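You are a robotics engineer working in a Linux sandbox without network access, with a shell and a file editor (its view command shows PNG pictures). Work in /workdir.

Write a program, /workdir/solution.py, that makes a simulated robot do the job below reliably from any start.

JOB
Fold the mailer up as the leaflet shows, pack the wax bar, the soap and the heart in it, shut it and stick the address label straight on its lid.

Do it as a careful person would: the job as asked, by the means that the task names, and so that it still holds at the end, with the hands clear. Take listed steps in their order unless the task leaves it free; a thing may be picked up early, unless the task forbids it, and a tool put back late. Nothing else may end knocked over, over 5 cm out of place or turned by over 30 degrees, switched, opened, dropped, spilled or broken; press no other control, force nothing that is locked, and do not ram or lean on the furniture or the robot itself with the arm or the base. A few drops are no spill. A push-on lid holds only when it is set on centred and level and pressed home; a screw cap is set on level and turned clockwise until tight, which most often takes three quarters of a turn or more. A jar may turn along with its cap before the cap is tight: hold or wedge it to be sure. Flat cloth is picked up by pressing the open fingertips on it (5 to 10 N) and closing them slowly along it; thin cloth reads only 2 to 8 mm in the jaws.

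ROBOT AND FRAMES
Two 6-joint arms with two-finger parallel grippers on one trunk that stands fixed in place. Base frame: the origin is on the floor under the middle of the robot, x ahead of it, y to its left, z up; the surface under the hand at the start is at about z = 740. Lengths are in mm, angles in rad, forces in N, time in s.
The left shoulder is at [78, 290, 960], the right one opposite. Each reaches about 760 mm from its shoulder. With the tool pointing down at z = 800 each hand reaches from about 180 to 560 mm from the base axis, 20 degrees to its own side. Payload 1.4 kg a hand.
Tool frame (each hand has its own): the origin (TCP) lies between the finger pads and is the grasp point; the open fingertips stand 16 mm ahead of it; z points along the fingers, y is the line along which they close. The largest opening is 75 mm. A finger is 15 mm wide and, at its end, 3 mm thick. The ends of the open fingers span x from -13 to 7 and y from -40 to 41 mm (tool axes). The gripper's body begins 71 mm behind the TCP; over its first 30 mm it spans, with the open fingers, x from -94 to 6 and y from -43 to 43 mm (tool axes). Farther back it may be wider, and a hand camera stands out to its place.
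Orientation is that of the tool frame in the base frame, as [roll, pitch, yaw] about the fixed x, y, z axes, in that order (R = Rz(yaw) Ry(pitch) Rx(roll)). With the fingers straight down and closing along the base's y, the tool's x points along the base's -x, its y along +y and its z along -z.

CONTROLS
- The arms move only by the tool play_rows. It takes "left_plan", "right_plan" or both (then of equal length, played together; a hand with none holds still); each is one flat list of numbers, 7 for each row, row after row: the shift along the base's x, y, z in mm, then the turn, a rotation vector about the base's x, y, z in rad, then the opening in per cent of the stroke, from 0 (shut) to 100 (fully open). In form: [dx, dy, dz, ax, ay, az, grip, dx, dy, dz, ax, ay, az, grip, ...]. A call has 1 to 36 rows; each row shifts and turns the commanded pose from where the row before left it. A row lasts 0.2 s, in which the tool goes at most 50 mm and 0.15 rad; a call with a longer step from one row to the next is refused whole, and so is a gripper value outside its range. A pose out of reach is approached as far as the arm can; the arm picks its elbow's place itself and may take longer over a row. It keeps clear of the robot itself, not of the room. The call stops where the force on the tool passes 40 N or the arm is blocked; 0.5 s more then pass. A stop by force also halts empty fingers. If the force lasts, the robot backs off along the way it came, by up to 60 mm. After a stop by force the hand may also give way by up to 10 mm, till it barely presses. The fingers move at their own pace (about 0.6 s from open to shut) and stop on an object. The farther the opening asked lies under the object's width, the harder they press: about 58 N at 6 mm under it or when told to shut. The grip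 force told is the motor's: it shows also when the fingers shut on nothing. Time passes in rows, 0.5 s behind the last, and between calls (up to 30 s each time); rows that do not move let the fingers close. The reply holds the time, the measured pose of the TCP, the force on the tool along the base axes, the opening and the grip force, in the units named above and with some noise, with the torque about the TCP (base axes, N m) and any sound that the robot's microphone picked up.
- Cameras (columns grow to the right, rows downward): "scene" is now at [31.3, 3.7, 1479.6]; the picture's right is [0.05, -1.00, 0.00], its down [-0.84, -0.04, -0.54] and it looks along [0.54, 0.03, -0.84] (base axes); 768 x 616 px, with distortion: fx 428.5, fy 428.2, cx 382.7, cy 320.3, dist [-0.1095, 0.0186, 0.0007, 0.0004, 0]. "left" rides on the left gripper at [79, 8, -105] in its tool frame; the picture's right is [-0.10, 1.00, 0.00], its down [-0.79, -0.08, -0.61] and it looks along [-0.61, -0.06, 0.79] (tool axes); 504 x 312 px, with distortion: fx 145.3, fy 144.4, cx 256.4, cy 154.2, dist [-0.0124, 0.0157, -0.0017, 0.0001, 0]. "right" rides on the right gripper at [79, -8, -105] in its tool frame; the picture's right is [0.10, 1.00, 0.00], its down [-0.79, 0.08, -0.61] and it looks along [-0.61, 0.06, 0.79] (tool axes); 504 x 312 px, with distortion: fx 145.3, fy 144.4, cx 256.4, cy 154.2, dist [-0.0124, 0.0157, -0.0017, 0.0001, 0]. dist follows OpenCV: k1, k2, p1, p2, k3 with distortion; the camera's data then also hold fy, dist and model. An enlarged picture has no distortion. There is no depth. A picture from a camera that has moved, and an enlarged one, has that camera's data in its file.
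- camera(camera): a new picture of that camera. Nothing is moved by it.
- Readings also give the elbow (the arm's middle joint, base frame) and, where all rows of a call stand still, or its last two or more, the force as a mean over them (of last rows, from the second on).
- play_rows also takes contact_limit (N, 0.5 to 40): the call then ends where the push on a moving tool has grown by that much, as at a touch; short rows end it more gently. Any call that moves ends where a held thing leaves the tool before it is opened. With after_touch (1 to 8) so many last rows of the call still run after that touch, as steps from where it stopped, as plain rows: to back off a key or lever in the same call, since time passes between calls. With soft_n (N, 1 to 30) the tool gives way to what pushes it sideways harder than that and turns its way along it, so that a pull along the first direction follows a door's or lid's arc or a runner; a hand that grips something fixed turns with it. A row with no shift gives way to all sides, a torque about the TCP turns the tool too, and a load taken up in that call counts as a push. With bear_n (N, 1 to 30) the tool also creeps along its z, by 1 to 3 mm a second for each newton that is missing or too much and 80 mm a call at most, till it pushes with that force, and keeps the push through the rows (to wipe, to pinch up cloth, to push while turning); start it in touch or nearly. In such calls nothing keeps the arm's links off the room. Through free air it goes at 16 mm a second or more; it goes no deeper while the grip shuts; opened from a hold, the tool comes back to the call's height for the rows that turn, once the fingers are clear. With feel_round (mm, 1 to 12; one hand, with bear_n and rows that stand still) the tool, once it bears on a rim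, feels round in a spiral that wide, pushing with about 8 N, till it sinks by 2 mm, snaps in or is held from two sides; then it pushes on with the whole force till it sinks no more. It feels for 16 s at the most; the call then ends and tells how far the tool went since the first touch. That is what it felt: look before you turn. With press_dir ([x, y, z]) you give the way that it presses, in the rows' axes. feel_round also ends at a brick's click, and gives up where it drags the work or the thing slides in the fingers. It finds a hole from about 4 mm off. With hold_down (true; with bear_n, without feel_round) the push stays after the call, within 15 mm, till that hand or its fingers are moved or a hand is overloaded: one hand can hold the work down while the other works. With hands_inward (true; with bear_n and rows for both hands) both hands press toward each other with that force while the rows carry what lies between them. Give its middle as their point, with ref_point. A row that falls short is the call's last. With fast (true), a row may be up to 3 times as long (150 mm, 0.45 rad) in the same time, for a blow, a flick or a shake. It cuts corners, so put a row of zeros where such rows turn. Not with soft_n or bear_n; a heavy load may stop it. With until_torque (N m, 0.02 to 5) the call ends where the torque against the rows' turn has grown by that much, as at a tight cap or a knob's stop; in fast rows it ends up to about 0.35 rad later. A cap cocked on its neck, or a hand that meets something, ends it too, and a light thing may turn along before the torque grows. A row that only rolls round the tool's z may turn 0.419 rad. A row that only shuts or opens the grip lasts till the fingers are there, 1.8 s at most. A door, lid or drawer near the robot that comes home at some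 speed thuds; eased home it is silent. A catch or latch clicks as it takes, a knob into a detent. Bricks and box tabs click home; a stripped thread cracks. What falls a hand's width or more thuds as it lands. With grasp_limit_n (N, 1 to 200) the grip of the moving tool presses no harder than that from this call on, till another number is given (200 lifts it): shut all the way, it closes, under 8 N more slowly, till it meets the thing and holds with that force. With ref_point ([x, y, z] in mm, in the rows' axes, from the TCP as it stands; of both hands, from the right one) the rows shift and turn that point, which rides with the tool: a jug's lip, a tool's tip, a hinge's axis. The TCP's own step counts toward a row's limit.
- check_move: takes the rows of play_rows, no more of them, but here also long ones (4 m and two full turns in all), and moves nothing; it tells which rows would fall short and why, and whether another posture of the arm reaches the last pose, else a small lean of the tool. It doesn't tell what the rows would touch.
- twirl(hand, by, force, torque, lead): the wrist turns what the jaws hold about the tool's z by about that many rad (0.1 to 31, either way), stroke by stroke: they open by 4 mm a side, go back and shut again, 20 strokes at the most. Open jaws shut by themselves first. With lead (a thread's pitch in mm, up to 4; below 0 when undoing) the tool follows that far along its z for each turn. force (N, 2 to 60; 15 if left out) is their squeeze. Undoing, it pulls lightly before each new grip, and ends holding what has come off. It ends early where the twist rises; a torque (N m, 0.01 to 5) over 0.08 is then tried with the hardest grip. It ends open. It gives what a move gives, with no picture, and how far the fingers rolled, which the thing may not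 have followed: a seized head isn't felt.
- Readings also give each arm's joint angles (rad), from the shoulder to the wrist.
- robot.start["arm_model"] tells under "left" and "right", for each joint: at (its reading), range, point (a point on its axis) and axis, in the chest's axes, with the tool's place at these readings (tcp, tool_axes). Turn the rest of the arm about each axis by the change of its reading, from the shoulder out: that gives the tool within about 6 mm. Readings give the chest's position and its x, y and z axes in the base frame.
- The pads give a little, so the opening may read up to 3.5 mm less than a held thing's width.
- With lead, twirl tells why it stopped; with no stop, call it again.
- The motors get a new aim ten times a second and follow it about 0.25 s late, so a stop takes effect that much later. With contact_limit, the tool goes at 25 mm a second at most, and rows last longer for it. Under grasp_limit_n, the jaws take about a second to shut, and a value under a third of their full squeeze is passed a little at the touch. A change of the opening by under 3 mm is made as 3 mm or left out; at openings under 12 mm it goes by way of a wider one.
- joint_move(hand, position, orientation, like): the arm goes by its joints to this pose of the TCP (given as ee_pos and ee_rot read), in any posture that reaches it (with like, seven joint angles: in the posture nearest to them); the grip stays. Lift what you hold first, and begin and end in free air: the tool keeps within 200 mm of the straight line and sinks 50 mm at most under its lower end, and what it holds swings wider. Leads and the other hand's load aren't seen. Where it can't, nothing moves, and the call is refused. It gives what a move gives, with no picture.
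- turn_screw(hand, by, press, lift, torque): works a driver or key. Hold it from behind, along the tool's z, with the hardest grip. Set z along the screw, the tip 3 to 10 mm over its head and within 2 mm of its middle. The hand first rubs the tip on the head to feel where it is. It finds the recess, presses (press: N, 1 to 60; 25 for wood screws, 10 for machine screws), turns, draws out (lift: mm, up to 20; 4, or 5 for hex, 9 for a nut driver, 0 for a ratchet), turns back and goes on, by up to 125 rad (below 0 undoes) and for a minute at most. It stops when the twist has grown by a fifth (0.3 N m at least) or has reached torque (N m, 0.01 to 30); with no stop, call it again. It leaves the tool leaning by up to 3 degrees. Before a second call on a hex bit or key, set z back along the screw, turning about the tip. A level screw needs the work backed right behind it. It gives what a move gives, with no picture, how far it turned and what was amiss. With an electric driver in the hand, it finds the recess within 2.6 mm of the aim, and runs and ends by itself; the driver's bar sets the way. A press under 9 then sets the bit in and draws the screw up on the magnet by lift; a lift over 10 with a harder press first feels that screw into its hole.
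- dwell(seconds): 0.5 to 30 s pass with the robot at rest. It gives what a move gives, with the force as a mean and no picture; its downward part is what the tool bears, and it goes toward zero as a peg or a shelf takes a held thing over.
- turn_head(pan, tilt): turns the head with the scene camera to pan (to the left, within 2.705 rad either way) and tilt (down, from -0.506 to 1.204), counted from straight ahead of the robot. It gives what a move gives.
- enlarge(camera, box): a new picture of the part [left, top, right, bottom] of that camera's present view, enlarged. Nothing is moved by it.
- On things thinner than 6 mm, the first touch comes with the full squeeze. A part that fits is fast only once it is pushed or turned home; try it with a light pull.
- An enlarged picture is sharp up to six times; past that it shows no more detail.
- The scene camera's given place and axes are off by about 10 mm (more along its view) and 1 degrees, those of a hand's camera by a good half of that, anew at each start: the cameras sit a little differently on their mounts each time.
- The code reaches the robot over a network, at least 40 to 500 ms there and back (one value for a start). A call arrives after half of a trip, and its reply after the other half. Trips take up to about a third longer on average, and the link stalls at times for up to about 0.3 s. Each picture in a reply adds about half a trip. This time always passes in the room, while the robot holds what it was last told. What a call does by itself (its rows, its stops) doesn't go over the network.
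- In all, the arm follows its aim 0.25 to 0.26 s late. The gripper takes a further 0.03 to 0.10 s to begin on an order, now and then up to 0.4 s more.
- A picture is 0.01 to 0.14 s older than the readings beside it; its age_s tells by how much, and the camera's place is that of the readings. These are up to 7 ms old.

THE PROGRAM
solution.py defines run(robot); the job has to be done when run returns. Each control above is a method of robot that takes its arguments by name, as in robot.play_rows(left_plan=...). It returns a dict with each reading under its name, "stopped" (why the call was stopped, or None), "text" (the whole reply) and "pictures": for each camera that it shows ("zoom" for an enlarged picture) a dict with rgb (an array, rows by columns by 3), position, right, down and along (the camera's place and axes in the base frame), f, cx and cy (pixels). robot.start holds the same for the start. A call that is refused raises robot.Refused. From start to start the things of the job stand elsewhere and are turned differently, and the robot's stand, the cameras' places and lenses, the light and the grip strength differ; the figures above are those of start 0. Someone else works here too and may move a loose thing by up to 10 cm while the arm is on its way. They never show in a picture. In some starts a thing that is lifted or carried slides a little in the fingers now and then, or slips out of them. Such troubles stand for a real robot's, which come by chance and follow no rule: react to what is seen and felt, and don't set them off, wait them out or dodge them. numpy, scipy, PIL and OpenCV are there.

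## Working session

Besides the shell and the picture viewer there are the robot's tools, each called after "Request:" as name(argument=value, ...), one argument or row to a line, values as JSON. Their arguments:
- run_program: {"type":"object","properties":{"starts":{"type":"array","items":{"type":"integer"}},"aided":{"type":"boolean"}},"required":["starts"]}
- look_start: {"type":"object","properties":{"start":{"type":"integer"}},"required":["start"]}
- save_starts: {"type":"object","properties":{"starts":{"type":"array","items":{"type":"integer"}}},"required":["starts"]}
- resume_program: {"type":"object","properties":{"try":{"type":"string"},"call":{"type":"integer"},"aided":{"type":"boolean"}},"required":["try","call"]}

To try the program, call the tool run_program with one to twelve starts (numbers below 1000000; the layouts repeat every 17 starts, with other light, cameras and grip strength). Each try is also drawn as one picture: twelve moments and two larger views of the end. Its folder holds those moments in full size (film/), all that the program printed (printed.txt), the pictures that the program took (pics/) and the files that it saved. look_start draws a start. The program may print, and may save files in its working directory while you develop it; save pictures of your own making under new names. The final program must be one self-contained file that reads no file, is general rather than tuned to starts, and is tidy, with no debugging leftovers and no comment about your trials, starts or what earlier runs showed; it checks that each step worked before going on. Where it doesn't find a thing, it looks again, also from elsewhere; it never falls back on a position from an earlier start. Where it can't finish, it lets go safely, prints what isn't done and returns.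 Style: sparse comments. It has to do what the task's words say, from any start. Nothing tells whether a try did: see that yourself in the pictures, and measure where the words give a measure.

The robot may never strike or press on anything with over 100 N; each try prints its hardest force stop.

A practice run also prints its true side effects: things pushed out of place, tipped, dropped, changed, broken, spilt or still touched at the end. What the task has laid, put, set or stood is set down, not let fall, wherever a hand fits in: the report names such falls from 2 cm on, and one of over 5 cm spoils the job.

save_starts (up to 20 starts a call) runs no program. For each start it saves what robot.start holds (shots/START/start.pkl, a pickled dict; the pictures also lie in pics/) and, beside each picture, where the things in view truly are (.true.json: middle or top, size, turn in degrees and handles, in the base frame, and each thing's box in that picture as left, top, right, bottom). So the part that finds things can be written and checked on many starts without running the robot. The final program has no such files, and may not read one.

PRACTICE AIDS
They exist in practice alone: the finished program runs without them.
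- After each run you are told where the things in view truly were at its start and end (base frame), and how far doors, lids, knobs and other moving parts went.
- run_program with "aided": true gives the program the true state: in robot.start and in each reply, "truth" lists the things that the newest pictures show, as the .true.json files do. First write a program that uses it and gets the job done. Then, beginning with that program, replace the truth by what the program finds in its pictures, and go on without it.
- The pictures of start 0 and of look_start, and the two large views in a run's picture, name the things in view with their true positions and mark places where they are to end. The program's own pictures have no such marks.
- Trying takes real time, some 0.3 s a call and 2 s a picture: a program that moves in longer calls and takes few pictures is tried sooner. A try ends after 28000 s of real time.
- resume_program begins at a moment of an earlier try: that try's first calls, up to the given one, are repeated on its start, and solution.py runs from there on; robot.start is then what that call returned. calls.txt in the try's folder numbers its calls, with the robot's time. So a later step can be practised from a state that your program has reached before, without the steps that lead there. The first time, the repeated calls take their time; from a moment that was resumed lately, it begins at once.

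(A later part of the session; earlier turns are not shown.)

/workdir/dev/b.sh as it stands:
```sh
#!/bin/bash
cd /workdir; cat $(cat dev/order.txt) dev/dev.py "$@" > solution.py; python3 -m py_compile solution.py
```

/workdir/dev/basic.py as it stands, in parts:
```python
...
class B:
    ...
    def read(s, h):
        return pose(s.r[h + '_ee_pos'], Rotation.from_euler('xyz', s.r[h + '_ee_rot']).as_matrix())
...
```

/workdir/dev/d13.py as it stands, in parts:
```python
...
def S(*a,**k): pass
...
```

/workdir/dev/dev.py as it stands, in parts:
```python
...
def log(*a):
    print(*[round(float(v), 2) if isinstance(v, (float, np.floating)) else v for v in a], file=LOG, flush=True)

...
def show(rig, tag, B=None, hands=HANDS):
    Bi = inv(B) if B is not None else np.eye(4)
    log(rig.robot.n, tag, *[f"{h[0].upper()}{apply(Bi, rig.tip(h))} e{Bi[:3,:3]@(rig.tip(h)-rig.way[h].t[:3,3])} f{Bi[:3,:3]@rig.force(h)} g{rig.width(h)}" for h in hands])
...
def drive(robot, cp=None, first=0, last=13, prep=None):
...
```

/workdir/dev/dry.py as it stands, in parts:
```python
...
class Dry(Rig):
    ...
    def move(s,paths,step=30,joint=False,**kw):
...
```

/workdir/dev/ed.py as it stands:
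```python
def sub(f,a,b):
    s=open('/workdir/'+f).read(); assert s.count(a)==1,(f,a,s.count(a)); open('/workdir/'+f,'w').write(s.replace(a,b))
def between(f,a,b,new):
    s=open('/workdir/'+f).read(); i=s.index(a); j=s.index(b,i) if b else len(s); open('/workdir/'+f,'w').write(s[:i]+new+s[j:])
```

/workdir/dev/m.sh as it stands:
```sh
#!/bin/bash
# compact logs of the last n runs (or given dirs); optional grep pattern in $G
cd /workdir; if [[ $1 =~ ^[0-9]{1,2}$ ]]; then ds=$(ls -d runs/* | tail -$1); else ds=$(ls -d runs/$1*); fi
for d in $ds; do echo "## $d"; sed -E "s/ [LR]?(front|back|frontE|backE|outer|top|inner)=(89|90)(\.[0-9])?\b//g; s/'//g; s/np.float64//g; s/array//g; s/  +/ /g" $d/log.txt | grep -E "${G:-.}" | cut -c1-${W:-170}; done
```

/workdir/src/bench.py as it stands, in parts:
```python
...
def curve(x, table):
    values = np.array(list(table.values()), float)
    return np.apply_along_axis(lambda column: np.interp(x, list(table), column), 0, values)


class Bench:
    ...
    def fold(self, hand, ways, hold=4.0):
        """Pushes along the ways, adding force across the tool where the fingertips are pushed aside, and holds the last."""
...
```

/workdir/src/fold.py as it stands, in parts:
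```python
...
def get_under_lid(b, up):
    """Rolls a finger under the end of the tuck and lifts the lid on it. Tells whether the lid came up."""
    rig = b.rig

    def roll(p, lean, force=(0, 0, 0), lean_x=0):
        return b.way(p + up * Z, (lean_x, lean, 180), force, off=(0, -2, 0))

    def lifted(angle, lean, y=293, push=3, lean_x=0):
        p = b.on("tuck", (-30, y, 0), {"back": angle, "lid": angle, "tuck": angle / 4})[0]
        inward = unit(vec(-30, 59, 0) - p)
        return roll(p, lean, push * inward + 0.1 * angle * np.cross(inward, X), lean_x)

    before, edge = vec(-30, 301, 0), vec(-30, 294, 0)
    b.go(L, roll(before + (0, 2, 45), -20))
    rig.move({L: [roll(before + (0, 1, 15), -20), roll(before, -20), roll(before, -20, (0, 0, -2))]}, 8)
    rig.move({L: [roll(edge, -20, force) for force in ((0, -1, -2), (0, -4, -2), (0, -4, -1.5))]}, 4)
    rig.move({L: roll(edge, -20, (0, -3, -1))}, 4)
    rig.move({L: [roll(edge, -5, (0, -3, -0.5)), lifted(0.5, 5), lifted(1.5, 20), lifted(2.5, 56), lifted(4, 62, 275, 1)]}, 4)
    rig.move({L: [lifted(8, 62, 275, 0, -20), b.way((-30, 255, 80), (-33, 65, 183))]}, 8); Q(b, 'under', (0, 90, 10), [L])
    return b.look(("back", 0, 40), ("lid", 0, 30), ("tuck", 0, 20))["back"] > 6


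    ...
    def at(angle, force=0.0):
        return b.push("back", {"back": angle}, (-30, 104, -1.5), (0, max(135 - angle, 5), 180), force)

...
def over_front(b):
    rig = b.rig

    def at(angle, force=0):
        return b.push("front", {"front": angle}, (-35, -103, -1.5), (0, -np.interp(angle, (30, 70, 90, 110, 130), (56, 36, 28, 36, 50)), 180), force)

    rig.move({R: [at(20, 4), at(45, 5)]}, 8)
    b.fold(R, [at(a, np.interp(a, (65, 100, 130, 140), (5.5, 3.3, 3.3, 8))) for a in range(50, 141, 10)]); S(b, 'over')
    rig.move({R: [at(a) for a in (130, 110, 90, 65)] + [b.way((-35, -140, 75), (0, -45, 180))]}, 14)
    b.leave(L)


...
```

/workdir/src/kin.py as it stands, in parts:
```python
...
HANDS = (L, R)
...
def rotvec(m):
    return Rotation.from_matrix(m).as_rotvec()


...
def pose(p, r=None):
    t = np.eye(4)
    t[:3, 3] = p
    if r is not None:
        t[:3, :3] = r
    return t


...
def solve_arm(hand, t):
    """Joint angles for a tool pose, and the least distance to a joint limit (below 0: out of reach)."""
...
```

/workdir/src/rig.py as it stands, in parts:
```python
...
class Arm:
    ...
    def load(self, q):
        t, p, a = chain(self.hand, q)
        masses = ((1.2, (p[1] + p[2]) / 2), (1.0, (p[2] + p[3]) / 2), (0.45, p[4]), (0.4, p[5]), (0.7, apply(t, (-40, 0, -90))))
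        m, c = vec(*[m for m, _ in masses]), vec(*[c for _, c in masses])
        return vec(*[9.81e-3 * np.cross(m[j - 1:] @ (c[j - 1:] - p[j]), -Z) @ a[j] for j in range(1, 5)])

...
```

```bash
cd /workdir; G='.' W=190 dev/m.sh 082_start61 | sed -n '/==== 5/,$p' | grep -v '^go ' | head -150
```

```text
==== 5 rolling the left wall
look 0.98 [386.1 -1.6 -90.6] front=79.7 back=70.1 LfrontE=98.1 LbackE=92.5 RfrontE=94.9 RbackE=92.0 front=80 back=70 LbackE=92
look 0.98 [400.4 0.4 -90.5] front=87.0 back=70.7 LfrontE=98.1 LbackE=92.5 RfrontE=94.9 RbackE=92.0 front=87 @=(390, 18, 741, -88, 0)
244 stand L[-117. 24.7 116.4] e[ 0.3 -5.1 -4.7] f[-1. -0.9 0.9] g60.1
248 under L[-213.5 -38.9 3.8] e[-1.5 -0.9 -3.2] f[-0.1 0.4 0.4] g0.0
249 down L[-213.7 -38.9 3.7] e[-1.7 -0.9 -3.3] f[0. 0.4 0.4] g0.0
262 up L[-82.3 -33.5 52.6] e[-3.3 0.7 -1.4] f[-0.7 -0.1 -3. ] g57.4
263 rest L[-177.9 -34.3 134.8] e[-1.4 0.7 -1.2] f[-0.1 -0.3 0.3] g18.3
look 0.99 [400.9 -2.4 -89.9] front=87.0 back=85.9 LfrontE=98.1 LbackE=92.5 Louter=48.5 Ltop=49.0 Linner=4.0 RfrontE=94.9 RbackE=92.0 back=85 Louter=49 @=(390, 15, 741, -87, 0)
269 cup L[-79.2 -36.1 68.9] e[ 0.1 -1.1 -0.1] f[ 1.2 -0.3 -0.9] g54.2
273 over L[-79.9 -35.6 40.8] e[-0.1 -0.6 3.9] f[ 2.5 0.8 -5.8] g40.0
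 STOP 274 stopped in row 11 (left hand): the held thing left the tool; the commanded pose is now the measured one
276 low L[-89.8 -31.9 16.2] e[2.7 3.1 3.2] f[-0.2 0.1 -1.3] g30.4
277 shut L[-94.5 -31.3 16.5] e[-0.5 3.7 2.5] f[ 0.9 -0.4 -1.1] g8.7
278 open L[-94.7 -32.9 17.1] e[-0.2 2.1 -0.9] f[ 0.3 -0.5 0.7] g14.6
279 light L[-94.6 -33.3 16.9] e[-0.1 1.7 -1.1] f[ 0.2 -0.3 0.7] g11.5
280 down L[-93.6 -33.9 3.4] e[ 0.9 1.1 -1.6] f[-0.3 -0.2 1.3] g11.5
281 off L[-111.5 -37.8 120.4] e[-1.5 -2.8 -4.6] f[-0.3 -0.1 2.2] g70.4
look 0.66 [401.5 -3.2 -90.0] front=87.0 back=87.1 Louter=81.5 Ltop=86.9 Linner=86.8 RfrontE=94.9 RbackE=92.0 Linner=108 Ltop=70
look 0.8 [401.7 -3.0 -90.1] front=86.7 back=87.1 Louter=81.5 Ltop=86.9 Linner=86.8 RfrontE=94.9 RbackE=92.0 @=(391, 15, 741, -87, 0)
look 0.91 [401.8 -2.9 -90.1] front=86.7 back=87.1 Louter=81.5 Ltop=86.9 Linner=86.8 RfrontE=94.9 RbackE=92.0
293 on L[-94.8 -22.7 68.8] e[-0.2 -1.5 2.3] f[-0.2 0.3 -6.3] g0.0
294 f12 L[-96.3 -22. 69.9] e[-1.7 -0.8 3.4] f[ 0.1 0.4 -13.9] g0.0
295 f19 L[-97.1 -21.6 70.7] e[-2.5 -0.4 4.2] f[ 0.2 0.2 -21.3] g0.0
296 f26 L[-100.8 -23.7 67.3] e[-6.2 -2.5 0.8] f[ 0.6 -0.7 -26.9] g0.0
297 off L[-101.3 -27.8 148.1] e[-1.7 2.1 1.9] f[-0. -0.1 -0.1] g0.0
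look 0.83 [401.7 -2.1 -90.4] front=82.8 back=87.0 Louter=88.8 Ltop=88.1 Linner=88.2 RfrontE=94.9 RbackE=92.0 @=(391, 15, 741, -88, 0)
CHECKPOINT 5 call 299 t 625.3 cpu 38
==== 6 rolling the right wall
look 0.94 [401.7 -2.1 -90.4] front=82.8 back=87.0 Louter=88.8 Ltop=88.1 Linner=88.2 RfrontE=94.9 RbackE=92.0 front=83
look 0.93 [401.7 148.1 -90.2] front=86.2 back=85.4 Louter=88.8 Ltop=88.1 Linner=88.2 RfrontE=94.9 RbackE=92.0 front=86 @=(384, 166, 741, -87, 0)
310 under R[215.1 -38.1 4.3] e[ 3.1 -0.1 -2.7] f[-2.5 1. -1. ] g0.0
311 down R[215.4 -38.2 3.8] e[ 3.4 -0.2 -3.2] f[-2.3 0.9 -0.9] g0.0
324 up R[ 83.1 -34. 52. ] e[ 4.1 0.3 -2. ] f[ 0.9 -0. -2.7] g57.7
325 rest R[181.7 -36.9 135.8] e[ 5.2 -1.9 -0.3] f[-2.1 0.3 -1.7] g9.3
look 0.96 [398.5 63.2 -89.6] front=86.2 back=84.4 Louter=88.8 Ltop=88.1 Linner=88.2 RfrontE=94.9 RbackE=92.0 Router=48.4 Rtop=49.0 Rinner=4.0 Linner=105 @=(384, 80, 742, -87, 0)
331 cup R[ 79. -36.7 68.6] e[-0.3 -1.7 -0.4] f[-2.1 0.8 -1.8] g54.2
335 over R[ 79.7 -36.1 41.5] e[-0.1 -1.1 4.6] f[-2.6 1.3 -5.9] g40.3
336 low R[ 88.6 -32.2 16.8] e[-3.8 2.8 3.8] f[ 0.6 0.2 -1.1] g32.2
337 shut R[ 94.4 -32.8 16.8] e[0.4 2.2 2.8] f[-0.2 0. -1.1] g8.7
338 open R[ 97.6 -34.1 15.6] e[ 3.2 0.9 -2.4] f[ 0.4 -0.1 1.1] g14.9
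 TEXT 339 heard: click, click
339 light R[ 95.6 -34.7 15.2] e[ 1.2 0.3 -2.8] f[0.8 0.1 1.3] g9.0
340 down R[ 95.9 -35.4 13.4] e[ 1.5 -0.4 8.4] f[-0.5 1.1 -4.5] g9.3
341 off R[114.4 -37.7 121.4] e[ 4.4 -2.7 -3.6] f[0.3 0.2 0.8] g71.0
look 0.65 [398.8 61.8 -89.3] front=86.2 back=88.1 Louter=88.8 Ltop=88.1 Linner=88.2 Router=82.0 Rtop=88.9 Rinner=88.6 Linner=62 Louter=52 LbackE=87 Ltop=52 back=88 Rinner=99 Rtop=80
look 0.63 [398.7 61.6 -89.5] front=87.3 back=88.1 Louter=88.8 Ltop=88.1 Linner=88.2 Router=82.0 Rtop=88.9 Rinner=88.6 @=(385, 79, 741, -87, 0)
look 0.66 [398.8 62.1 -89.5] front=87.3 back=88.1 Louter=88.8 Ltop=88.1 Linner=88.2 Router=82.0 Rtop=88.9 Rinner=88.6
352 on R[ 93.7 -21.8 67.8] e[ 2.2 -2.1 0.4] f[-0.1 -0.3 -5.3] g0.0
353 f12 R[ 95.3 -19.7 67.2] e[ 3.8 0. -0.3] f[ -0.3 -0.9 -11.7] g0.0
354 f19 R[ 95.4 -19.2 67. ] e[ 3.9 0.5 -0.4] f[ -0.5 -0.9 -18.9] g0.0
355 off R[ 97.9 -26. 143.9] e[ 3.7 -0.4 -2.1] f[-0.5 -0.5 0.8] g0.0
look 0.73 [398.8 61.6 -89.4] front=87.8 back=88.2 Louter=88.8 Ltop=88.1 Linner=88.2 
CHECKPOINT 6 call 357 t 757.4 cpu 50
==== 7 folding the tuck
look 0.84 [398.8 61.6 -89.4] front=87.8 back=88.2 Louter=88.8 Ltop=88.1 Linner=88.2 front=88
look 0.89 [433.9 95.2 -89.8] front=87.8 back=88.2 lid=0.3 Louter=88.8 Ltop=88.1 Linner=88.2 Linner=64 Louter=46 Ltop=56 @=(418, 114, 742, -87, 0)
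367 pinch R[ 53.3 64. 205.5] e[ 3.3 -0.7 -5.4] f[ 0.3 -0.7 0.8] g2.5
369 over R[ 53.5 43.7 180.5] e[ 3.5 -4.1 -0.7] f[-6.4 6.8 -1.3] g2.5
369 over L[-42.3 -60.5 41.2] e[ 2.6 -1.2 2.9] f[ -0.4 0. -11. ] g2.8 R[ 53.5 43.7 180.5] e[ 3.5 -4.1 -0.7] f[-6.4 6.8 -1.3] g2.5
370 back R[ 55.3 38.8 197.7] e[ 5.3 -1.3 -2.5] f[-2.5 1.7 -1.6] g2.5
look 0.9 [434.3 95.5 -89.9] front=87.8 back=88.2 lid=3.4 tuck=46.7 Louter=88.8 Ltop=88.1 Linner=88.2 @=(419, 115, 742, -87, 0)
CHECKPOINT 7 call 373 t 803.7 cpu 51
==== 8 folding the right wing
look 0.83 [391.2 51.0 -90.2] front=87.8 back=88.2 lid=3.2 tuck=48.0 Louter=88.8 Ltop=88.1 Linner=88.2 @=(378, 68, 742, -87, 1)
379 pinch R[127.4 55.6 129.1] e[ 3.4 -3.7 -5.2] f[-0.1 -0.2 0.7] g2.2
380 twist R[ 95.4 16.7 127.8] e[ 0.7 -6.4 -5.7] f[0.9 1.9 0. ] g2.5
381 free R[147. 12.6 152.8] e[ 5.3 -1.7 -2.2] f[-2.5 2.1 -2.4] g30.4
392 wing L[-41.5 -59.9 40.5] e[2. 1.1 2.1] f[ -0.6 -0.3 -10.2] g2.8 R[ 50. 40.3 120.9] e[ 4.3 1.1 -0.9] f[-3.2 2.7 -1.5] g0.0
393 rest R[127.7 10.3 145.3] e[ 4.3 -1.6 -2.1] f[-1.5 0.2 -0.6] g0.0
look 0.76 [393.1 51.9 -91.2] front=87.8 back=88.2 lid=-1.4 tuck=48.0 Louter=88.8 Ltop=88.1 Linner=88.2 Rwing=85.8 tuck flap=48 @=(380, 69, 741, -89, 0)
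CHECKPOINT 8 call 397 t 863.9 cpu 53
==== 9 folding the left wing
look 0.76 [393.1 52.3 -91.3] front=87.8 back=88.2 lid=-1.4 tuck=48.0 Louter=88.8 Ltop=88.1 Linner=88.2 Rwing=85.8 Rtop=92 Rinner=87 Rlid wing=86
look 0.63 [376.7 -45.8 -90.2] front=87.8 back=88.2 lid=-1.1 tuck=48.0 Louter=88.8 Ltop=88.1 Linner=88.2 Rwing=85.8 @=(368, -29, 741, -87, 0)
407 pinch L[-122.7 62.9 129.4] e[ 1.3 -1.5 -4.8] f[-1.7 -0.6 1.9] g2.5
408 twist L[-93.1 26.9 134.5] e[ 1.6 -1.4 -1.5] f[-0.6 -0.7 0.8] g2.5
409 free L[-140.9 23.5 160.5] e[1.5 1.7 2.3] f[ 0.2 -0.4 0.1] g30.4
420 wing L[-47. 43.9 122.9] e[-1.3 0.4 -0.3] f[ 1.5 2. -0.8] g0.0 R[ 50.3 -59.6 34.1] e[ 5.9 -2.6 -4.3] f[-0.7 -0.1 -9.8] g2.8
421 rest L[-124. 16.2 151.2] e[-0.5 -0.1 0.5] f[ 0.2 -0.3 -0.1] g0.0
look 0.64 [416.8 42.8 -60.0] front=87.8 back=88.2 lid=-1.3 tuck=48.0 Lwing=87.8 Louter=88.8 Ltop=88.1 Linner=88.2 Rwing=85.8 Llid wing=87 Louter=48 @=(403, 61, 741, -57, 0)
CHECKPOINT 9 call 426 t 940.1 cpu 58
==== 10 packing the goods
packed {wax bar: (0, 0), soap: (0, 0), heart: (0, 0)}
good wax bar 0.89 (([561.8, 459.5]), 21)
good soap 0.77 (([465.8, 462.5]), 24)
good heart 1.31 (([564.8, 372.5]), -129)
good wax bar 0.92 (([561.8, 458. ]), 18)
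look 0.63 [416.8 42.8 -60.0] front=87.8 back=88.2 lid=-1.3 tuck=48.0 Lwing=87.8 Louter=88.8 Ltop=88.1 Linner=88.2 Rwing=85.8 
439 wax bar L[-36.2 6.3 9.8] e[-1.2 -0.9 -0.4] f[ 0.1 0.2 -0. ] g46.2 R[ 340.7 -402.1 217.4] e[ 2.1 -2.7 -2.6] f[0.3 0.4 1.5] g0.0
look 0.62 [416.6 43.0 -60.1] front=87.8 back=88.2 lid=-1.3 tuck=48.0 Lwing=87.8 Louter=88.8 Ltop=88.1 Linner=88.2 Rwing=85.8 
packed {wax bar: (519, ([-35.3, 4.8])), soap: (0, 0), heart: (0, 0)}
good soap 0.77 (([465.8, 462.5]), 24)
good heart 1.31 (([564.8, 372.5]), -129)
good soap 0.84 (([542.3, 455. ]), 21)
look 0.63 [416.6 43.0 -60.1] front=87.8 back=88.2 lid=-1.3 tuck=48.0 Lwing=87.8 Louter=88.8 Ltop=88.1 Linner=88.2 Rwing=85.8 
packed {wax bar: (520, ([-35.1, 4.6])), soap: (0, 0), heart: (0, 0)}
good soap 0.77 (([540.8, 458. ]), 21)
good heart 1.31 (([564.8, 372.5]), -129)
good soap 0.87 (([542.3, 455. ]), 21)
look 0.62 [416.6 43.0 -60.1] front=87.8 back=88.2 lid=-1.3 tuck=48.0 Lwing=87.8 Louter=88.8 Ltop=88.1 Linner=88.2 Rwing=85.8 
462 soap L[30.6 5.1 8.3] e[-2.4 -2.1 -1.7] f[ 0.3 0.2 -0. ] g52.4 R[ 340.9 -402.3 217.5] e[ 1.8 -3.1 -2.5] f[0.3 0.5 1.5] g0.0
look 0.62 [416.6 43.0 -60.1] front=87.8 back=88.2 lid=-1.3 tuck=48.0 Lwing=87.8 Louter=88.8 Ltop=88.1 Linner=88.2 Rwing=85.8 
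packed {wax bar: (520, ([-35. , 4.7])), soap: (495, ([28.1, -2.3])), heart: (0, 0)}
look 0.61 [416.6 43.0 -60.1] front=87.8 back=88.2 lid=-1.3 tuck=48.0 Lwing=87.8 Louter=88.8 Ltop=88.1 Linner=88.2 Rwing=85.8 
471 between L[-7.4 6. 8.2] e[-2.4 -1.3 0.2] f[ 0.3 0.2 -0.5] g0.0
472 spread L[0.7 6. 9.1] e[ 1.2 -1.3 1.4] f[ 0. 0.3 -0.8] g46.8 R[ 340.8 -402.3 217.6] e[ 1.6 -3.3 -2.4] f[0.3 0.5 1.4] g0.0
look 0.61 [416.5 43.1 -60.1] front=87.8 back=88.2 lid=-1.3 tuck=48.0 Lwing=87.8 Louter=88.8 Ltop=88.1 Linner=88.2 Rwing=85.8 
packed {wax bar: (515, ([-47.7, 4.7])), soap: (533, ([53.4, -0.4])), heart: (0, 0)}
good heart 1.31 (([564.8, 372.5]), -129)
good heart 1.53 (([563.3, 369.5]), -129)
look 0.6 [416.5 43.1 -60.1] front=87.8 back=88.2 lid=-1.3 tuck=48.0 Lwing=87.8 Louter=88.8 Ltop=88.1 Linner=88.2 Rwing=85.8 
490 heart L[-0.2 6. 14.5] e[-1.5 -1.2 -0.8] f[0.1 0.2 0. ] g56.4 R[ 340.8 -402.4 217.8] e[ 1.4 -3.5 -2.2] f[0.3 0.5 1.3] g0.0
look 0.61 [416.5 43.1 -60.1] front=87.8 back=88.2 lid=-1.3 tuck=48.0 Lwing=87.8 Louter=88.8 Ltop=88.1 Linner=88.2 Rwing=85.8 
packed {wax bar: (513, ([-50.9, 5.9])), soap: (553, ([56.9, -0.4])), heart: (344, ([ 1.9, -1.4]))}
look 0.6 [416.5 43.1 -60.1] front=87.8 back=88.2 lid=-1.3 tuck=48.0 Lwing=87.8 Louter=88.8 Ltop=88.1 Linner=88.2 Rwing=85.8 
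499 top L[43.8 6.6 22.5] e[-1.1 -0.6 0.8] f[ 0.3 0.5 -4.6] g0.0
500 drawn L[42.4 7.8 23.4] e[5.6 0.5 1.8] f[-1.2 -0.1 -3.9] g0.0
501 drawn L[42.5 8. 23.8] e[5.7 0.7 2.2] f[-1.9 -0.2 -3.9] g0.0
502 drawn L[41.4 8.2 23.4] e[4.5 0.9 1.7] f[-2.8 -0.4 -3.7] g0.0
503 drawn L[36.5 8.4 23.3] e[-0.4 1.1 1.7] f[-2.7 0. -4.6] g0.0
look 0.6 [416.5 43.1 -60.1] front=87.8 back=88.2 lid=-1.3 tuck=48.0 Lwing=87.8 Louter=88.8 Ltop=88.1 Linner=88.2 Rwing=85.8 
packed {wax bar: (512, ([-50.7, 5.9])), soap: (550, ([50.3, -0.4])), heart: (347, ([ 2.3, -1.3]))}
CHECKPOINT 10 call 508 t 1103.8 cpu 75
==== 11 shutting the lid
look 0.6 [416.5 43.2 -60.1] front=87.8 back=88.2 lid=-1.3 tuck=48.0 Lwing=87.8 Louter=88.8 Ltop=88.1 Linner=88.2 Rwing=85.8 
511 pushed L[-10.8 37.6 164.6] e[-0.8 -8.9 3.7] f[-0. 1. -5.2] g58.0
512 wedged L[-10. 31.5 158.8] e[ -0. -10.2 3.1] f[-0.1 1.2 -4.2] g38.1
513 led L[ 4.8 -13.4 147.9] e[14.8 16.7 62.8] f[ 1.5 -0.1 -12.9] g41.5
514 down L[ -1. -28.4 99.9] e[ 6.4 21.7 44.5] f[ 5.6 4.2 -20.1] g63.2
515 f L[ -0.4 -28.2 100.3] e[ 7.1 21.9 44.8] f[ 5.3 4.1 -23.8] g63.5
516 f L[ -2.1 -26.8 97.2] e[ 5.4 23.3 41.7] f[ 4.8 3.3 -28.3] g63.5
518 off L[-10.9 -39.3 170.5] e[-0.9 -1.3 -1. ] f[ 0.7 0.6 -0.4] g62.3
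look 0.29 [360.1 -0.8 -49.6] front=87.8 back=88.2 lid=90.5 tuck=89.0 Lwing=87.8 Louter=88.8 Ltop=88.1 Linner=88.2 Rwing=85.8 Llid wing=74 Ltop=45 Linner=74 Louter=51 LbackE=92 @=(348, 14, 74
lid 10.97
RETRY the lid doesnt stay shut
look 0.38 [360.7 -1.2 -49.7] front=87.8 back=88.2 lid=11.0 tuck=89.0 Lwing=87.8 Louter=88.8 Ltop=88.1 Linner=88.2 Rwing=85.8 
 LOWROOM 524 right 0.02 [ 22. 37. 93. 69. 46. -117.]
look 0.33 [361.5 -1.8 -49.7] front=87.8 back=88.2 lid=11.0 tuck=89.0 Lwing=87.8 Louter=88.8 Ltop=88.1 Linner=88.2 Rwing=85.8 tuck flap=78 lid=5 back=91
 LOWROOM 526 right 0.03 [ 23. 38. 94. 66. 45. -116.]
look 0.29 [412.2 34.4 -60.4] front=87.8 back=88.2 lid=11.0 tuck=89.0 Lwing=87.8 Louter=88.8 Ltop=88.1 Linner=88.2 Rwing=85.8 LfrontE=97 @=(397, 52, 741, -58, 0)
look 0.29 [412.3 34.4 -60.4] front=87.8 back=88.2 lid=11.0 tuck=89.0 Lwing=87.8 Louter=88.8 Ltop=88.1 Linner=88.2 Rwing=85.8 
535 pushed L[-18.5 23.6 145.2] e[ -8.5 -2.7 -10.4] f[-0.4 0.4 -1.1] g57.7
536 wedged L[-18.2 21. 141. ] e[-8.2 -1.8 -8.6] f[ 0.4 0.7 -1.3] g38.4
537 led L[ -5.2 -15.2 138. ] e[ 4.8 14.9 52.9] f[ 2.9 1.8 -12.2] g41.9
538 down L[ -9.2 -35.8 94.4] e[-1.8 14.3 38.9] f[ 5.9 5.4 -20.8] g62.9
539 f L[ -9.5 -36. 94.6] e[-2.1 14.1 39.2] f[ 6. 5.6 -25. ] g62.9
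540 f L[-11.2 -37.9 90.1] e[-3.7 12.2 34.6] f[ 5.2 5.2 -29.8] g63.2
542 off L[-20. -51.7 164.8] e[-2.5 -1.3 0.6] f[ 0.2 0.3 -0.8] g62.3
look 0.26 [325.1 27.2 -52.8] front=87.8 back=88.2 lid=90.5 tuck=89.0 Lwing=87.8 Louter=88.8 Ltop=88.1 Linner=88.2 Rwing=85.8 Llid wing=63 @=(337, 9, 741, -51, 0)
```

```bash
cd /workdir; python3 - <<'EOF'
import re,glob,numpy as np
for d in sorted(glob.glob('runs/078_*')+glob.glob('runs/082_*')):
    t=open(d+'/log.txt').read()
    z=np.array([[float(x.split()[2]) for x in re.findall(r'[LR]\[([^\]]*)\]',l)] for l in t.split('\n') if ' stroke ' in l])
    un=len([l for l in t.split('\n') if ' under ' in l and 'L[-' in l and ' 2' in l and re.search(r'L\[ ?-\d+\.\d* +2[56]\d',l)])
    ov=[l for l in t.split('==== 2')[1].split('==== 3')[0].split('\n') if ' over ' in l] if '==== 2' in t else []
    print(d[5:],(z.mean(0)-742.7).round(1),z.std(0).round(1),'unders',un,[re.search(r'R\[.*?\] e\[.*?\]',l)[0] for l in ov][:1],len(ov))
EOF
grep -h RESULT runs/081_*/log.txt | grep pause
```

```text
078_start17 [3.4 1.6] [0. 0.] unders 1 ['R[-31.7 -29.   33. ] e[ 3.3 -1.9  1.2]'] 1
078_start20 [-0.4 -0.1] [1.  1.4] unders 1 ['R[-33.8 -30.7  27. ] e[ 1.2 -3.5 -4.8]'] 1
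078_start22 [-1.2  1.2] [1.8 0.6] unders 1 ['R[-36.6 -33.4  27. ] e[-1.6 -6.3 -4.8]'] 1
078_start23 [3.6 2. ] [0.2 0.8] unders 4 ['R[-37.7 -26.   31.4] e[-2.7  1.2 -0.4]'] 1
078_start26 [-0.2  1.4] [1.6 1.2] unders 1 ['R[-37.3 -33.7  24.8] e[-2.3 -6.5 -7.1]'] 1
078_start27 [2.  1.4] [0.7 0.2] unders 1 ['R[-34.5 -34.3  27.2] e[ 0.5 -7.1 -4.7]'] 1
078_start30 [-0.   2.4] [0.3 1.2] unders 1 ['R[-32.8 -30.1  28.6] e[ 2.2 -3.  -3.2]'] 1
078_start36 [1.7 2.6] [0.1 1.5] unders 1 ['R[-29.9 -24.7  35.8] e[5.1 2.4 4. ]'] 1
078_start38 [1.4 0.8] [0. 0.] unders 1 ['R[-37.3 -33.6  25.3] e[-2.3 -6.4 -6.5]'] 1
078_start45 nan nan unders 0 [] 0
078_start49 [3.2 0.9] [0.8 0.4] unders 1 ['R[-33.4 -29.6  33.4] e[ 1.6 -2.5  1.5]'] 1
078_start50 [2.  1.7] [0.8 0.3] unders 1 ['R[-36.6 -32.2  26.9] e[-1.6 -5.1 -4.9]'] 1
082_start51 [3.8 1.8] [0.1 0.2] unders 1 ['R[-32.3 -27.8  33.4] e[ 2.7 -0.6  1.6]'] 1
082_start52 [3.2 1. ] [1.3 1.4] unders 1 ['R[-34.  -30.7  30.7] e[ 1.  -3.6 -1.1]'] 1
082_start53 [0.8 2.8] [0.1 0.7] unders 1 ['R[-34.4 -33.5  27.8] e[ 0.6 -6.4 -4. ]'] 1
082_start54 [-0.2  1.9] [1.  1.1] unders 1 ['R[-33.5 -29.3  32.9] e[ 1.5 -2.2  1.1]'] 1
082_start55 [0.3 1.5] [0. 0.] unders 1 ['R[-32.4 -25.2  34. ] e[2.6 1.9 2.2]'] 1
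082_start56 [-0.3 -0.7] [1.5 0.5] unders 1 ['R[-35.6 -37.9  12.9] e[ -0.6 -10.8 -18.9]'] 4
082_start57 [3.9 3. ] [0.3 0.6] unders 12 ['R[-38.7 -52.5   0.7] e[ -3.7 -25.4 -31.1]'] 2
082_start58 [1.  1.7] [0.6 1. ] unders 1 ['R[-34.1 -30.5  28.2] e[ 0.9 -3.4 -3.6]'] 1
082_start59 [2.5 0.5] [0.7 0.2] unders 1 ['R[-31.1 -29.1  31. ] e[ 3.9 -1.9 -0.9]'] 1
082_start60 [-0.2  1.5] [1.5 1.2] unders 1 ['R[-33.9 -26.6  31.9] e[1.1 0.5 0.1]'] 1
082_start61 [1.8 1.7] [0.3 0.2] unders 1 ['R[-32.3 -31.8  28.6] e[ 2.7 -4.7 -3.2]'] 1
082_start62 [-0.2  3.8] [1.2 1.5] unders 1 ['R[-35.1 -32.3  28.5] e[-0.1 -5.2 -3.3]'] 1
RESULT pause 1 [-30.4 302.4   1.4] [-31.  297.    2.2] [-28.8 278.   22. ]
RESULT pause 1 [-30.9 302.5   1.6] [-29.1 296.4   2.2] [-27.2 278.5  22.3]
RESULT pause 1 [-30.4 302.2   1.7] [-30.  296.3   2.6] [-27.6 279.2  24.6]
RESULT pause 1 [-32.7 303.4   1.3] [-31.  295.9   2.5] [-28.3 278.5  24. ]
RESULT pause 1 [-32.1 303.3   1.1] [-31.8 296.2   2.2] [-30.2 278.5  22. ]
RESULT pause 1 [-32.9 303.5   0.9] [-32.1 295.8   2.1] [-30.2 279.3  21.3]
RESULT pause 1 [-29.3 302.3   1. ] [-28.8 295.8   1.9] [-27.2 278.8  24.2]
RESULT pause 1 [-29.7 301.9   1.5] [-27.8 295.8   3. ] [-27.  280.   27.4]
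RESULT pause 1 [-29.4 302.3   2.8] [-26.8 296.2   4.6] [-26.1 281.4  27.4]
RESULT pause 1 [-29.9 303.7   2.1] [-29.4 297.4   3.1] [-29.4 280.6  22.5]
RESULT pause 1 [-29.3 303.6   2. ] [-28.9 297.4   3.1] [-27.4 280.2  24.1]
RESULT pause 0 [-28.9 303.7   2.1] [-28.8 297.4   2.8] [-28.1 273.1  28.3]<stdin>:7: RuntimeWarning: Mean of empty slice.
numpy/_core/_methods.py:144: RuntimeWarning: invalid value encountered in scalar divide
  ret = ret.dtype.type(ret / rcount)
numpy/_core/_methods.py:222: RuntimeWarning: Degrees of freedom <= 0 for slice
  ret = _var(a, axis=axis, dtype=dtype, out=out, ddof=ddof,
numpy/_core/_methods.py:180: RuntimeWarning: invalid value encountered in divide
  arrmean = um.true_divide(arrmean, div, out=arrmean,
numpy/_core/_methods.py:214: RuntimeWarning: invalid value encountered in scalar divide
  ret = ret.dtype.type(ret / rcount)
```

```bash
cd /workdir; python3 - <<'EOF'
import re,glob
for d in sorted(glob.glob('runs/078_*')+glob.glob('runs/082_*')):
    t=open(d+'/log.txt').read(); out=[]
    for k in (5,6):
        if f'==== {k} ' not in t: continue
        s=t.split(f'==== {k} ')[1].split('==== ')[0].split('\n'); o=[]
        for i,l in enumerate(s):
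            if 'click' in l:
                nx=next(m for m in s[i+1:] if re.match(r'\d+ |look',m)); o.append(nx.split()[1][:6]+'*%d'%l.count('click'))
        z=[re.search(r'[LR]\[ *([^\]]*)\]',l)[1].split() for l in s if re.match(r'\d+ f(12|19|26) ',l)]
        out.append(f"cups{sum(' cup ' in l for l in s)} {o} "+' '.join(f'{a[0]}/{a[2]}' for a in z))
    print(d[5:],' | '.join(out))
EOF
ls runs/082_start57 | head -30; sed -n '105,112p' runs/082_start57/calls.txt | cut -c1-300
```

```text
078_start17 cups1 ['light*2'] -94.4/68.4 -95.3/68.1 | cups1 ['down*2'] 94.6/67.7 96.2/67.6
078_start20 cups1 ['light*2'] -94.8/65.8 -94.3/65.4 | cups1 ['light*2'] 95.1/65. 94.3/65.2
078_start22 cups1 ['down*2'] -94.7/65.1 -94.9/63.5 | cups1 ['open*2'] 95.9/65.6 96./65.5
078_start23 cups1 ['f12*2'] -93.3/68. -91.9/66.3 | cups1 ['down*2'] 94.1/67. 95.5/67.
078_start26 cups1 ['down*2'] -93.6/66.3 -95.2/65.7 | cups1 ['light*2'] 93.4/65.8 93.8/64.6
078_start27 cups2 ['down*2'] -94.4/67.7 -95.9/68.5 | cups1 ['down*2'] 96.4/67.3 99./65.8
078_start30 cups1 ['light*2'] -95.1/66.1 -93.2/65.9 | cups1 ['light*2'] 95.1/66.7 95./66.4
078_start36 cups1 ['down*2'] -94.8/68.8 -95.8/68.8 | cups1 ['open*2'] 93.2/65.1 95.7/65.1
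078_start38 cups1 ['down*2'] -94.3/67.4 -95./66.6 | cups1 ['light*2'] 93.7/65.9 93.4/64.6
078_start45 
078_start49 cups1 ['light*2'] -95.8/68.2 -97.6/68.9 | cups1 ['open*2'] 93.3/65.3 92./63.5
078_start50 cups1 ['down*2'] -93./66.5 -93.1/64.5 | cups1 ['down*2'] 93.9/67.5 94.1/66.7
082_start51 cups1 ['light*2'] -93.9/69.6 -94./68.2 | cups1 ['light*2'] 96.4/67.9 95.9/67.8
082_start52 cups1 ['down*2'] -92.6/66.2 -92.7/65.5 | cups1 ['light*2'] 93.6/66.2 94.4/66.4
082_start53 cups1 ['down*2'] -95.2/67.7 -97.2/67.9 | cups1 ['open*2'] 94.4/66. 95.6/66.4
082_start54 cups1 ['down*2'] -94.3/66.5 -93.7/66. | cups1 ['light*2'] 93.7/66. 93.4/65.7
082_start55 cups1 ['light*2'] -93.3/66.7 -94.5/65.9 | cups1 ['light*2'] 96.2/66.7 96.1/65.7
082_start56 
082_start57 cups2 ['f19*2'] -91.3/68.6 -92.1/66.3 | cups1 ['light*2'] 94.5/68.1 95.4/68.7
082_start58 cups1 ['light*2'] -94.7/65.9 -95.6/65.2 | cups1 ['light*2'] 94.7/66.2 94.3/65.8
082_start59 cups1 ['down*2'] -94.8/66.9 -94.5/66.9 | cups1 ['open*2'] 93.5/65.9 94.4/65.6
082_start60 cups1 ['down*2'] -94.6/66.1 -95.1/66. | cups1 ['light*2'] 95.7/65.3 95.8/64.4
082_start61 cups1 [] -96.3/69.9 -97.1/70.7 -100.8/67.3 | cups1 ['light*2'] 95.3/67.2 95.4/67.
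082_start62 cups1 ['light*2'] -93.8/66.7 -93./65.5 | cups1 ['light*2'] 96.1/68.3 97.8/68.
calls.txt
cp_0.pkl
cp_1.pkl
cp_10.pkl
cp_11.pkl
cp_12.pkl
cp_13.pkl
cp_2.pkl
cp_3.pkl
cp_4.pkl
cp_5.pkl
cp_6.pkl
cp_7.pkl
cp_8.pkl
cp_9.pkl
cp_survey.pkl
film
film.png
log.txt
pics
printed.txt
s00.jpg
s01.jpg
s02.jpg
s03.jpg
s04.jpg
s05.jpg
s06.jpg
s07.jpg
s08.jpg
105 217.2 s play_rows
106 224.3 s play_rows
107 226.9 s play_rows
108 227.3 s enlarge
109 232.4 s play_rows
110 234.8 s play_rows
111 236.4 s play_rows
112 237.5 s play_rows
```

```bash
cd /workdir; cat dev/lib.py; cat > /tmp/drift.py <<'EOF'
exec(open('/workdir/dev/lib.py').read())
import pickle,glob,sys
np.set_printoptions(precision=1,suppress=True,linewidth=200)
for d in sys.argv[1:]:
    print(d)
    for c in ['survey']+[str(i) for i in range(14)]:
        try: n,st=pickle.load(open(f'runs/{d}/cp_{c}.pkl','rb'))
        except Exception: continue
        rig=st[0][2]['rig'][2]; out=[]
        for h in HANDS:
            r=rig['reply']; t=pose(r[h+'_ee_pos'],Rotation.from_euler('xyz',r[h+'_ee_rot']).as_matrix()); s=rig['sent'][h]
            out+= [t[:3,3]-s[:3,3], np.degrees(rotvec(t[:3,:3]@s[:3,:3].T)), np.degrees(solve_arm(h,t)[0]-solve_arm(h,s)[0]),'|']
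        print(c,n,*out)
EOF
python3 /tmp/drift.py 082_start57 082_start56 082_start51
```

```text
import time,sys,os,pickle,json,glob
os.chdir('/workdir')
_files=[l.strip() for l in open('dev/order.txt') if l.strip()]
exec(compile(''.join(open(f).read() for f in _files),'<src>','exec'),globals())
np.set_printoptions(precision=1, suppress=True, linewidth=200)
def load_pic(path):
    d=json.load(open(path.replace('.png','.json'))); d['rgb']=cv2.imread(path)[...,::-1]; return d
def truth_of(s):
    out={}
    for g in glob.glob(f'shots/{s}/pics/*.true.json'):
        d=json.load(open(g)); out|={t['name']:t for t in (d if isinstance(d,list) else d['things'])}
    return out
082_start57
survey 45 [2.9 0.6 0.4] [ 0.   0.2 -0. ] [ 0.4  0.6 -0.7  0.2  0.2  0.4] | [ 1.8 -1.6 -0.1] [-0.3  0.2  0.2] [ 0.2  0.5 -0.4 -0.1  0.3  0. ] |
0 81 [ 1.7  0.1 -5.4] [-0.5  0.4 -0. ] [ 0.1  0.9  0.4 -0.7 -0.2  0.1] | [ 0.7 -1.2 -0. ] [-0.1  0.3  0.1] [ 0.1  0.4 -0.4  0.1  0.2 -0. ] |
1 227 [ 5.1 -1.   0.9] [-0.6  0.4 -0.5] [ 0.7  1.4 -1.5  0.9 -0.2  0.3] | [ 0.7  0.2 -1. ] [ 0.4 -0.   0.1] [-0.   0.3 -0.  -0.  -0.3 -0.1] |
2 288 [ 4.3 -1.2  4.3] [-0.3  0.3 -0.3] [ 0.7  1.  -1.9  1.4 -0.1  0.4] | [ 1.7  2.  -0.4] [0.3 0.1 0.1] [ 0.4  0.2 -0.1  0.1 -0.2  0.3] |
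3 331 [1.3 1.7 2. ] [-0.8  0.4 -0.4] [-0.3  1.1 -1.5  1.1 -0.5 -0.7] | [0.2 2.7 0.1] [ 0.3 -0.1  0.3] [ 0.3 -0.2  0.2  0.2 -0.3 -0. ] |
4 374 [ 0.2 -0.4  2.7] [-0.6  0.4 -0.4] [ 0.   0.6 -1.1  1.2 -0.2 -0.3] | [-0.6  0.7  0.7] [0.3 0.2 0.4] [ 0.   0.1 -0.2  0.4 -0.1 -0.4] |
5 454 [1.2 0.4 3.1] [ 0.   0.2 -0.8] [ 0.3  0.3 -1.   0.8  0.1 -0.5] | [-1.8 -0.9  1.1] [ 0.2 -0.1  0.2] [-0.5 -0.2 -0.1  0.3 -0.2 -0.7] |
6 512 [ 1.9 -1.7  1.8] [-0.3  0.2 -0.6] [ 0.5  0.4 -0.7  0.7 -0.1 -0.1] | [-1.6 -2.3  2.9] [-0.3  0.   0.3] [-0.4 -0.1 -0.6  0.5  0.2 -0.7] |
7 528 [ 29.1 -21.7  31.1] [-6.5 -6.2 -1.7] [ 0.2 -2.8 -2.4 -1.9 -5.2 -0.6] | [-1.9  0.2  1. ] [ 0.3 -0.1  0.3] [-0.3 -0.2  0.   0.3 -0.3 -0.7] |
8 552 [ 0.9 -1.4  3.8] [-0.4 -0.1 -0.4] [ 0.1  0.1 -1.   1.  -0.4 -0.2] | [-1.7  0.1  1.2] [0.4 0.2 0.2] [-0.3  0.1 -0.3  0.6 -0.2 -0.5] |
9 581 [0.5 2.  1.8] [-0.4  0.4 -0.3] [-0.3  0.8 -1.2  0.9 -0.1 -0.6] | [-0.6  0.6  1.5] [-0.  -0.2  0.4] [ 0.  -0.3 -0.   0.2 -0.1 -0.4] |
10 645 [ 0.6 -0.3  2.1] [-0.   0.5 -0.3] [ 0.3  0.4 -0.9  0.8  0.3  0. ] | [-2.1  0.9  2.1] [ 0.1 -0.   0.3] [-0.1 -0.5  0.   0.5 -0.1 -0.4] |
11 659 [ 1.6 -2.3  3.3] [-0.3 -0.2 -0.5] [ 0.5 -0.  -0.7  0.8 -0.3 -0. ] | [-2.2  1.   2.2] [ 0.1 -0.   0.3] [-0.1 -0.5  0.   0.5 -0.1 -0.4] |
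12 695 [ 2.2 -2.3  2. ] [-0.2 -0.1 -0.8] [ 0.6  0.  -0.5  0.5 -0.2 -0.1] | [ 0.1 -1.   6.4] [-0.   0.1  0.1] [-0.1  0.2 -1.6  1.5  0.1 -0.2] |
13 697 [ 2.2 -2.3  2. ] [-0.2 -0.1 -0.8] [ 0.6  0.  -0.5  0.5 -0.2 -0.1] | [ 0.1 -1.   6.4] [-0.   0.1  0.1] [-0.1  0.2 -1.6  1.5  0.1 -0.2] |
082_start56
survey 45 [-1.3  0.5  1.2] [0.  0.6 0. ] [-0.   0.3 -0.4  0.6  0.4 -0. ] | [ 1.8 -1.8  0.2] [-0.2 -0.1 -0.1] [ 0.   0.4 -0.5 -0.1  0.1  0.1] |
0 83 [ 1.5 -0.1  1.1] [-0.   0.2 -0.2] [ 0.3  0.4 -0.6  0.4  0.2  0.2] | [ 1.2 -0.4  0.1] [-0.1  0.1  0. ] [ 0.2  0.3 -0.3  0.   0.1  0.1] |
1 139 [ 0.3 -0.9 -1.6] [-0.2  0.  -0.2] [ 0.1  0.   0.4 -0.3 -0.1 -0.1] | [ 1.3 -0.  -2.3] [ 0.1 -0.   0.1] [ 0.1  0.3  0.2 -0.5 -0.1  0. ] |
082_start51
survey 45 [-1.8  2.  -0.7] [ 0.2  0.2 -0. ] [-0.4 -0.   0.2 -0.1  0.3 -0.4] | [ 1.3 -1.4 -3.1] [-0.4  0.1 -0. ] [ 0.2  0.2  0.4 -0.9  0.4  0.2] |
0 61 [ 2.1 -1.9  1.3] [ 0.  -0.1 -0. ] [ 0.5  0.  -0.3  0.2 -0.   0.5] | [-0.3 -0.4 -3.6] [-0.3  0.2 -0. ] [ 0.1 -0.   0.8 -0.9  0.4  0.2] |
1 92 [-0.5 -4.6 -1.3] [-0.2 -0.2 -0.2] [ 0.6 -0.7  1.  -0.3 -0.3  0.4] | [ 4.   1.3 -5.6] [0.4 0.3 0.3] [ 0.7  0.9  0.4 -0.9 -0.1  0.4] |
2 122 [0.2 2.5 1.3] [0.1 0.4 0.1] [-0.2  0.5 -0.8  0.5  0.3 -0.1] | [ 1.7 -0.5 -4.3] [ 0.3 -0.1 -0.1] [-0.1  0.5  0.5 -0.8 -0.3  0. ] |
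3 165 [-0.6  0.8 -3.4] [-0.3  0.1 -0.6] [-0.2  0.2  0.6 -0.6 -0.2 -0.8] | [ 0.7  2.  -3.3] [0.3 0.2 0.3] [ 0.4  0.2  0.6 -0.5 -0.1  0.1] |
4 208 [ 0.2  4.2 -2.4] [-0.4  0.1 -0.1] [-0.8  0.9 -0.3 -0.2 -0.3 -0.8] | [ 0.4  2.8 -4.3] [0.3 0.2 0.4] [ 0.5  0.   1.  -0.7 -0.1  0.1] |
5 269 [ 0.9  4.3 -0.9] [ 0.2  0.  -0.4] [-0.4  0.6 -0.4 -0.3  0.2 -0.8] | [ 0.7  3.4 -3.3] [0.4 0.  0.1] [ 0.5 -0.1  0.9 -0.6 -0.3  0.4] |
6 327 [-0.3  2.7 -0.4] [-0.1 -0.3 -0.2] [-0.6  0.1 -0.1 -0.3 -0.3 -0.8] | [1.1 0.5 0.1] [-0.3  0.1  0.3] [ 0.4  0.  -0.1 -0.   0.3  0.1] |
7 343 [ 23.5 -17.7  29.8] [-7.2 -5.4 -1.3] [-0.6 -3.  -1.5 -1.3 -6.2 -1.4] | [ 1.   2.9 -3.3] [ 0.3 -0.   0.5] [ 0.5 -0.   0.8 -0.6 -0.3  0. ] |
8 367 [0.9 0.7 2.2] [-0.3 -0.7 -0.3] [-0.3 -0.1 -0.5  0.2 -0.7 -0.6] | [-1.7  1.5 -4.4] [0.4 0.2 0.3] [-0.  -0.1  1.2 -0.7 -0.1 -0.3] |
9 396 [-0.1  3.8 -0.6] [-0.4 -0.1 -0.3] [-0.8  0.6 -0.4 -0.  -0.4 -1.1] | [-0.   1.2 -2.8] [ 0.  -0.2  0.4] [ 0.2 -0.3  0.9 -0.7 -0.1 -0.2] |
10 472 [1.5 3.7 2.7] [-0.1  0.3  0. ] [-0.3  1.  -1.6  0.9  0.1 -0.3] | [-1.2  1.9 -2.6] [ 0.1 -0.   0.3] [ 0.1 -0.4  1.  -0.6 -0.1 -0.2] |
11 486 [2.2 1.5 1.4] [-0.3 -0.1 -0.5] [-0.1  0.6 -1.   0.4 -0.3 -0.6] | [-1.3  1.8 -2.5] [0.  0.  0.2] [ 0.1 -0.4  1.  -0.5 -0.  -0.1] |
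12 520 [3.4 1.4 0.9] [-0.3 -0.2 -0.8] [ 0.1  0.8 -1.   0.2 -0.3 -0.7] | [ 1.3  0.  -3.4] [ 0.1  0.5 -0.1] [ 0.3  0.7  0.2 -0.4  0.3  0.4] |
13 522 [3.4 1.4 0.9] [-0.3 -0.2 -0.8] [ 0.1  0.8 -1.   0.2 -0.3 -0.7] | [ 1.3  0.  -3.4] [ 0.1  0.5 -0.1] [ 0.3  0.7  0.2 -0.4  0.3  0.4] |
```

```bash
cd /workdir
cat > /tmp/e.py <<'EOF'
exec(open('dev/ed.py').read())
sub('src/fold.py','(-35, -103, -1.5), (0, -np.interp(angle, (30, 70, 90, 110, 130), (56, 36, 28, 36, 50)), 180), force)','(-35, -102, -1.5), (0, -curve(angle, {110: 56, 130: 50}), 180), force)')
sub('src/fold.py','''    rig.move({R: [at(20, 4), at(45, 5)]}, 8)
    b.fold(R, [at(a, np.interp(a, (65, 100, 130, 140), (5.5, 3.3, 3.3, 8))) for a in range(50, 141, 10)]); S(b, 'over')''','''    b.fold(R, [at(a, curve(a, {20: 4, 40: 6, 70: 6, 100: 3.3, 130: 3.3, 140: 8})) for a in range(20, 141, 10)]); S(b, 'over')''')
sub('src/fold.py',"roll(before, -20, (0, 0, -2))]}, 8)","roll(before, -20, (0, 0, -2))]}, 8); Q(b, 'table', None, [L])")
sub('src/fold.py',"    rig.move({L: roll(edge, -20, (0, -3, -1))}, 4)","    rig.move({L: roll(edge, -20, (0, -3, -1))}, 4); Q(b, 'edge', None, [L])")
sub('src/fold.py',"lifted(4, 62, 275, 1)]}, 4)","lifted(4, 62, 275, 1)]}, 4); Q(b, 'rolled', None, [L])")
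EOF
python3 /tmp/e.py; python3 dev/d13.py front v | cut -c1-250 | tail -20
cat > dev/e43.py <<'EOF'
exec_shadow=1
def snap(rig,p,rad=200,tag=''): pass
def Q(b,tag,p=None,hands=None): show(b.rig,tag,b.mailer.place,hands or [b.worker])
DEEP=True
def run(robot): drive(robot,last=2)
EOF
dev/b.sh dev/e43.py
```

```text
R[-35 -83  37] q[ 25  37 141 -47  58  65]  L:lid -9, L:back -8, L:tuck -3
R[-35 -76  41] q[ 26  36 140 -46  58  66]  L:lid -9, L:back -8, L:tuck -3
R[-35 -69  43] q[ 27  36 139 -45  59  66]  L:lid -9, L:back -8, L:tuck -3
R[-35 -62  44] q[ 28  36 137 -44  60  67]  L:lid -9, L:back -8, L:tuck -3
R[-35 -54  44] q[ 28  37 136 -44  60  67]  L:lid -9, L:back -8, L:tuck -3
R[-35 -47  43] q[ 29  38 134 -43  61  68]  L:lid -9, L:back -8, L:tuck -3
R[-35 -40  40] q[ 30  37 131 -37  63  67]  L:lid -9, L:back -8, L:tuck -3
R[-35 -34  36] q[ 32  38 128 -31  65  67]  L:lid -9, L:back -8, L:tuck -3
R[-35 -28  31] q[ 32  39 127 -32  65  67]  L:lid -9, L:back -8, L:tuck -3
R[-35 -34  36] q[ 32  38 128 -31  65  67]  L:lid -9, L:back -8, L:tuck -3, apart -1
R[-35 -47  43] q[ 29  38 134 -43  61  68]  L:lid -9, L:back -8, L:tuck -3
R[-35 -62  44] q[ 28  36 137 -44  60  67]  L:lid -9, L:back -8, L:tuck -3
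R[-35 -80  39] q[ 26  37 141 -47  58  65]  L:lid -9, L:back -8, L:tuck -3
R[ -35 -140   75] q[ 21  16 144 -16  60  55]  L:lid -9, L:back -8, L:tuck -3
L[-30  16   2] q[ 33  36 112   9  90   8]  L:lid -9, L:back -8, L:tuck -3
L[-30  16   2] q[ 33  36 112   9  90   8]  L:lid -9, L:back -8, L:tuck -3
L[-34  17  13] q[ 33  34 113  11  90   8]  L:lid -9, L:tuck -3, L:back -2
L[-37  17  21] q[ 33  32 114  12  90   8]  L:lid -8, L:tuck -3, L:left wing -1
L[-37  17  81] q[ 33  24 109  24  90   8]  L:lid -6, L:tuck -2, L:left wing -1
front 0 : L:lid -9, L:back -8, R:front -5, L:tuck -3, L:left wing -1, apart -1
```

```bash
cd /workdir; for l in -3 -8; do sed -i -E "s/b.press\(L, \(-30, 16, 2\), \(-22, -?[0-9]+, 180\)/b.press(L, (-30, 16, 2), (-22, $l, 180)/" src/fold.py; python3 dev/d13.py front; done; sed -i -E "s/b.press\(L, \(-30, 16, 2\), \(-22, -?[0-9]+, 180\)/b.press(L, (-30, 16, 2), (-22, -3, 180)/" src/fold.py; dev/b.sh dev/e43.py
```

```text
front 0 : apart -12, R:front -5, L:front -3, L:tuck -3, L:lid -1
front 0 : apart -21, L:front -8, R:front -5, L:tuck -3
```

```bash
cd /workdir; sed -i -E "s/b.press\(L, \(-30, 16, 2\), \(-22, -?[0-9]+, 180\)/b.press(L, (-30, 16, 2), (-22, 3, 180)/" src/fold.py; dev/b.sh dev/e43.py
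```

```text
(no output)
```

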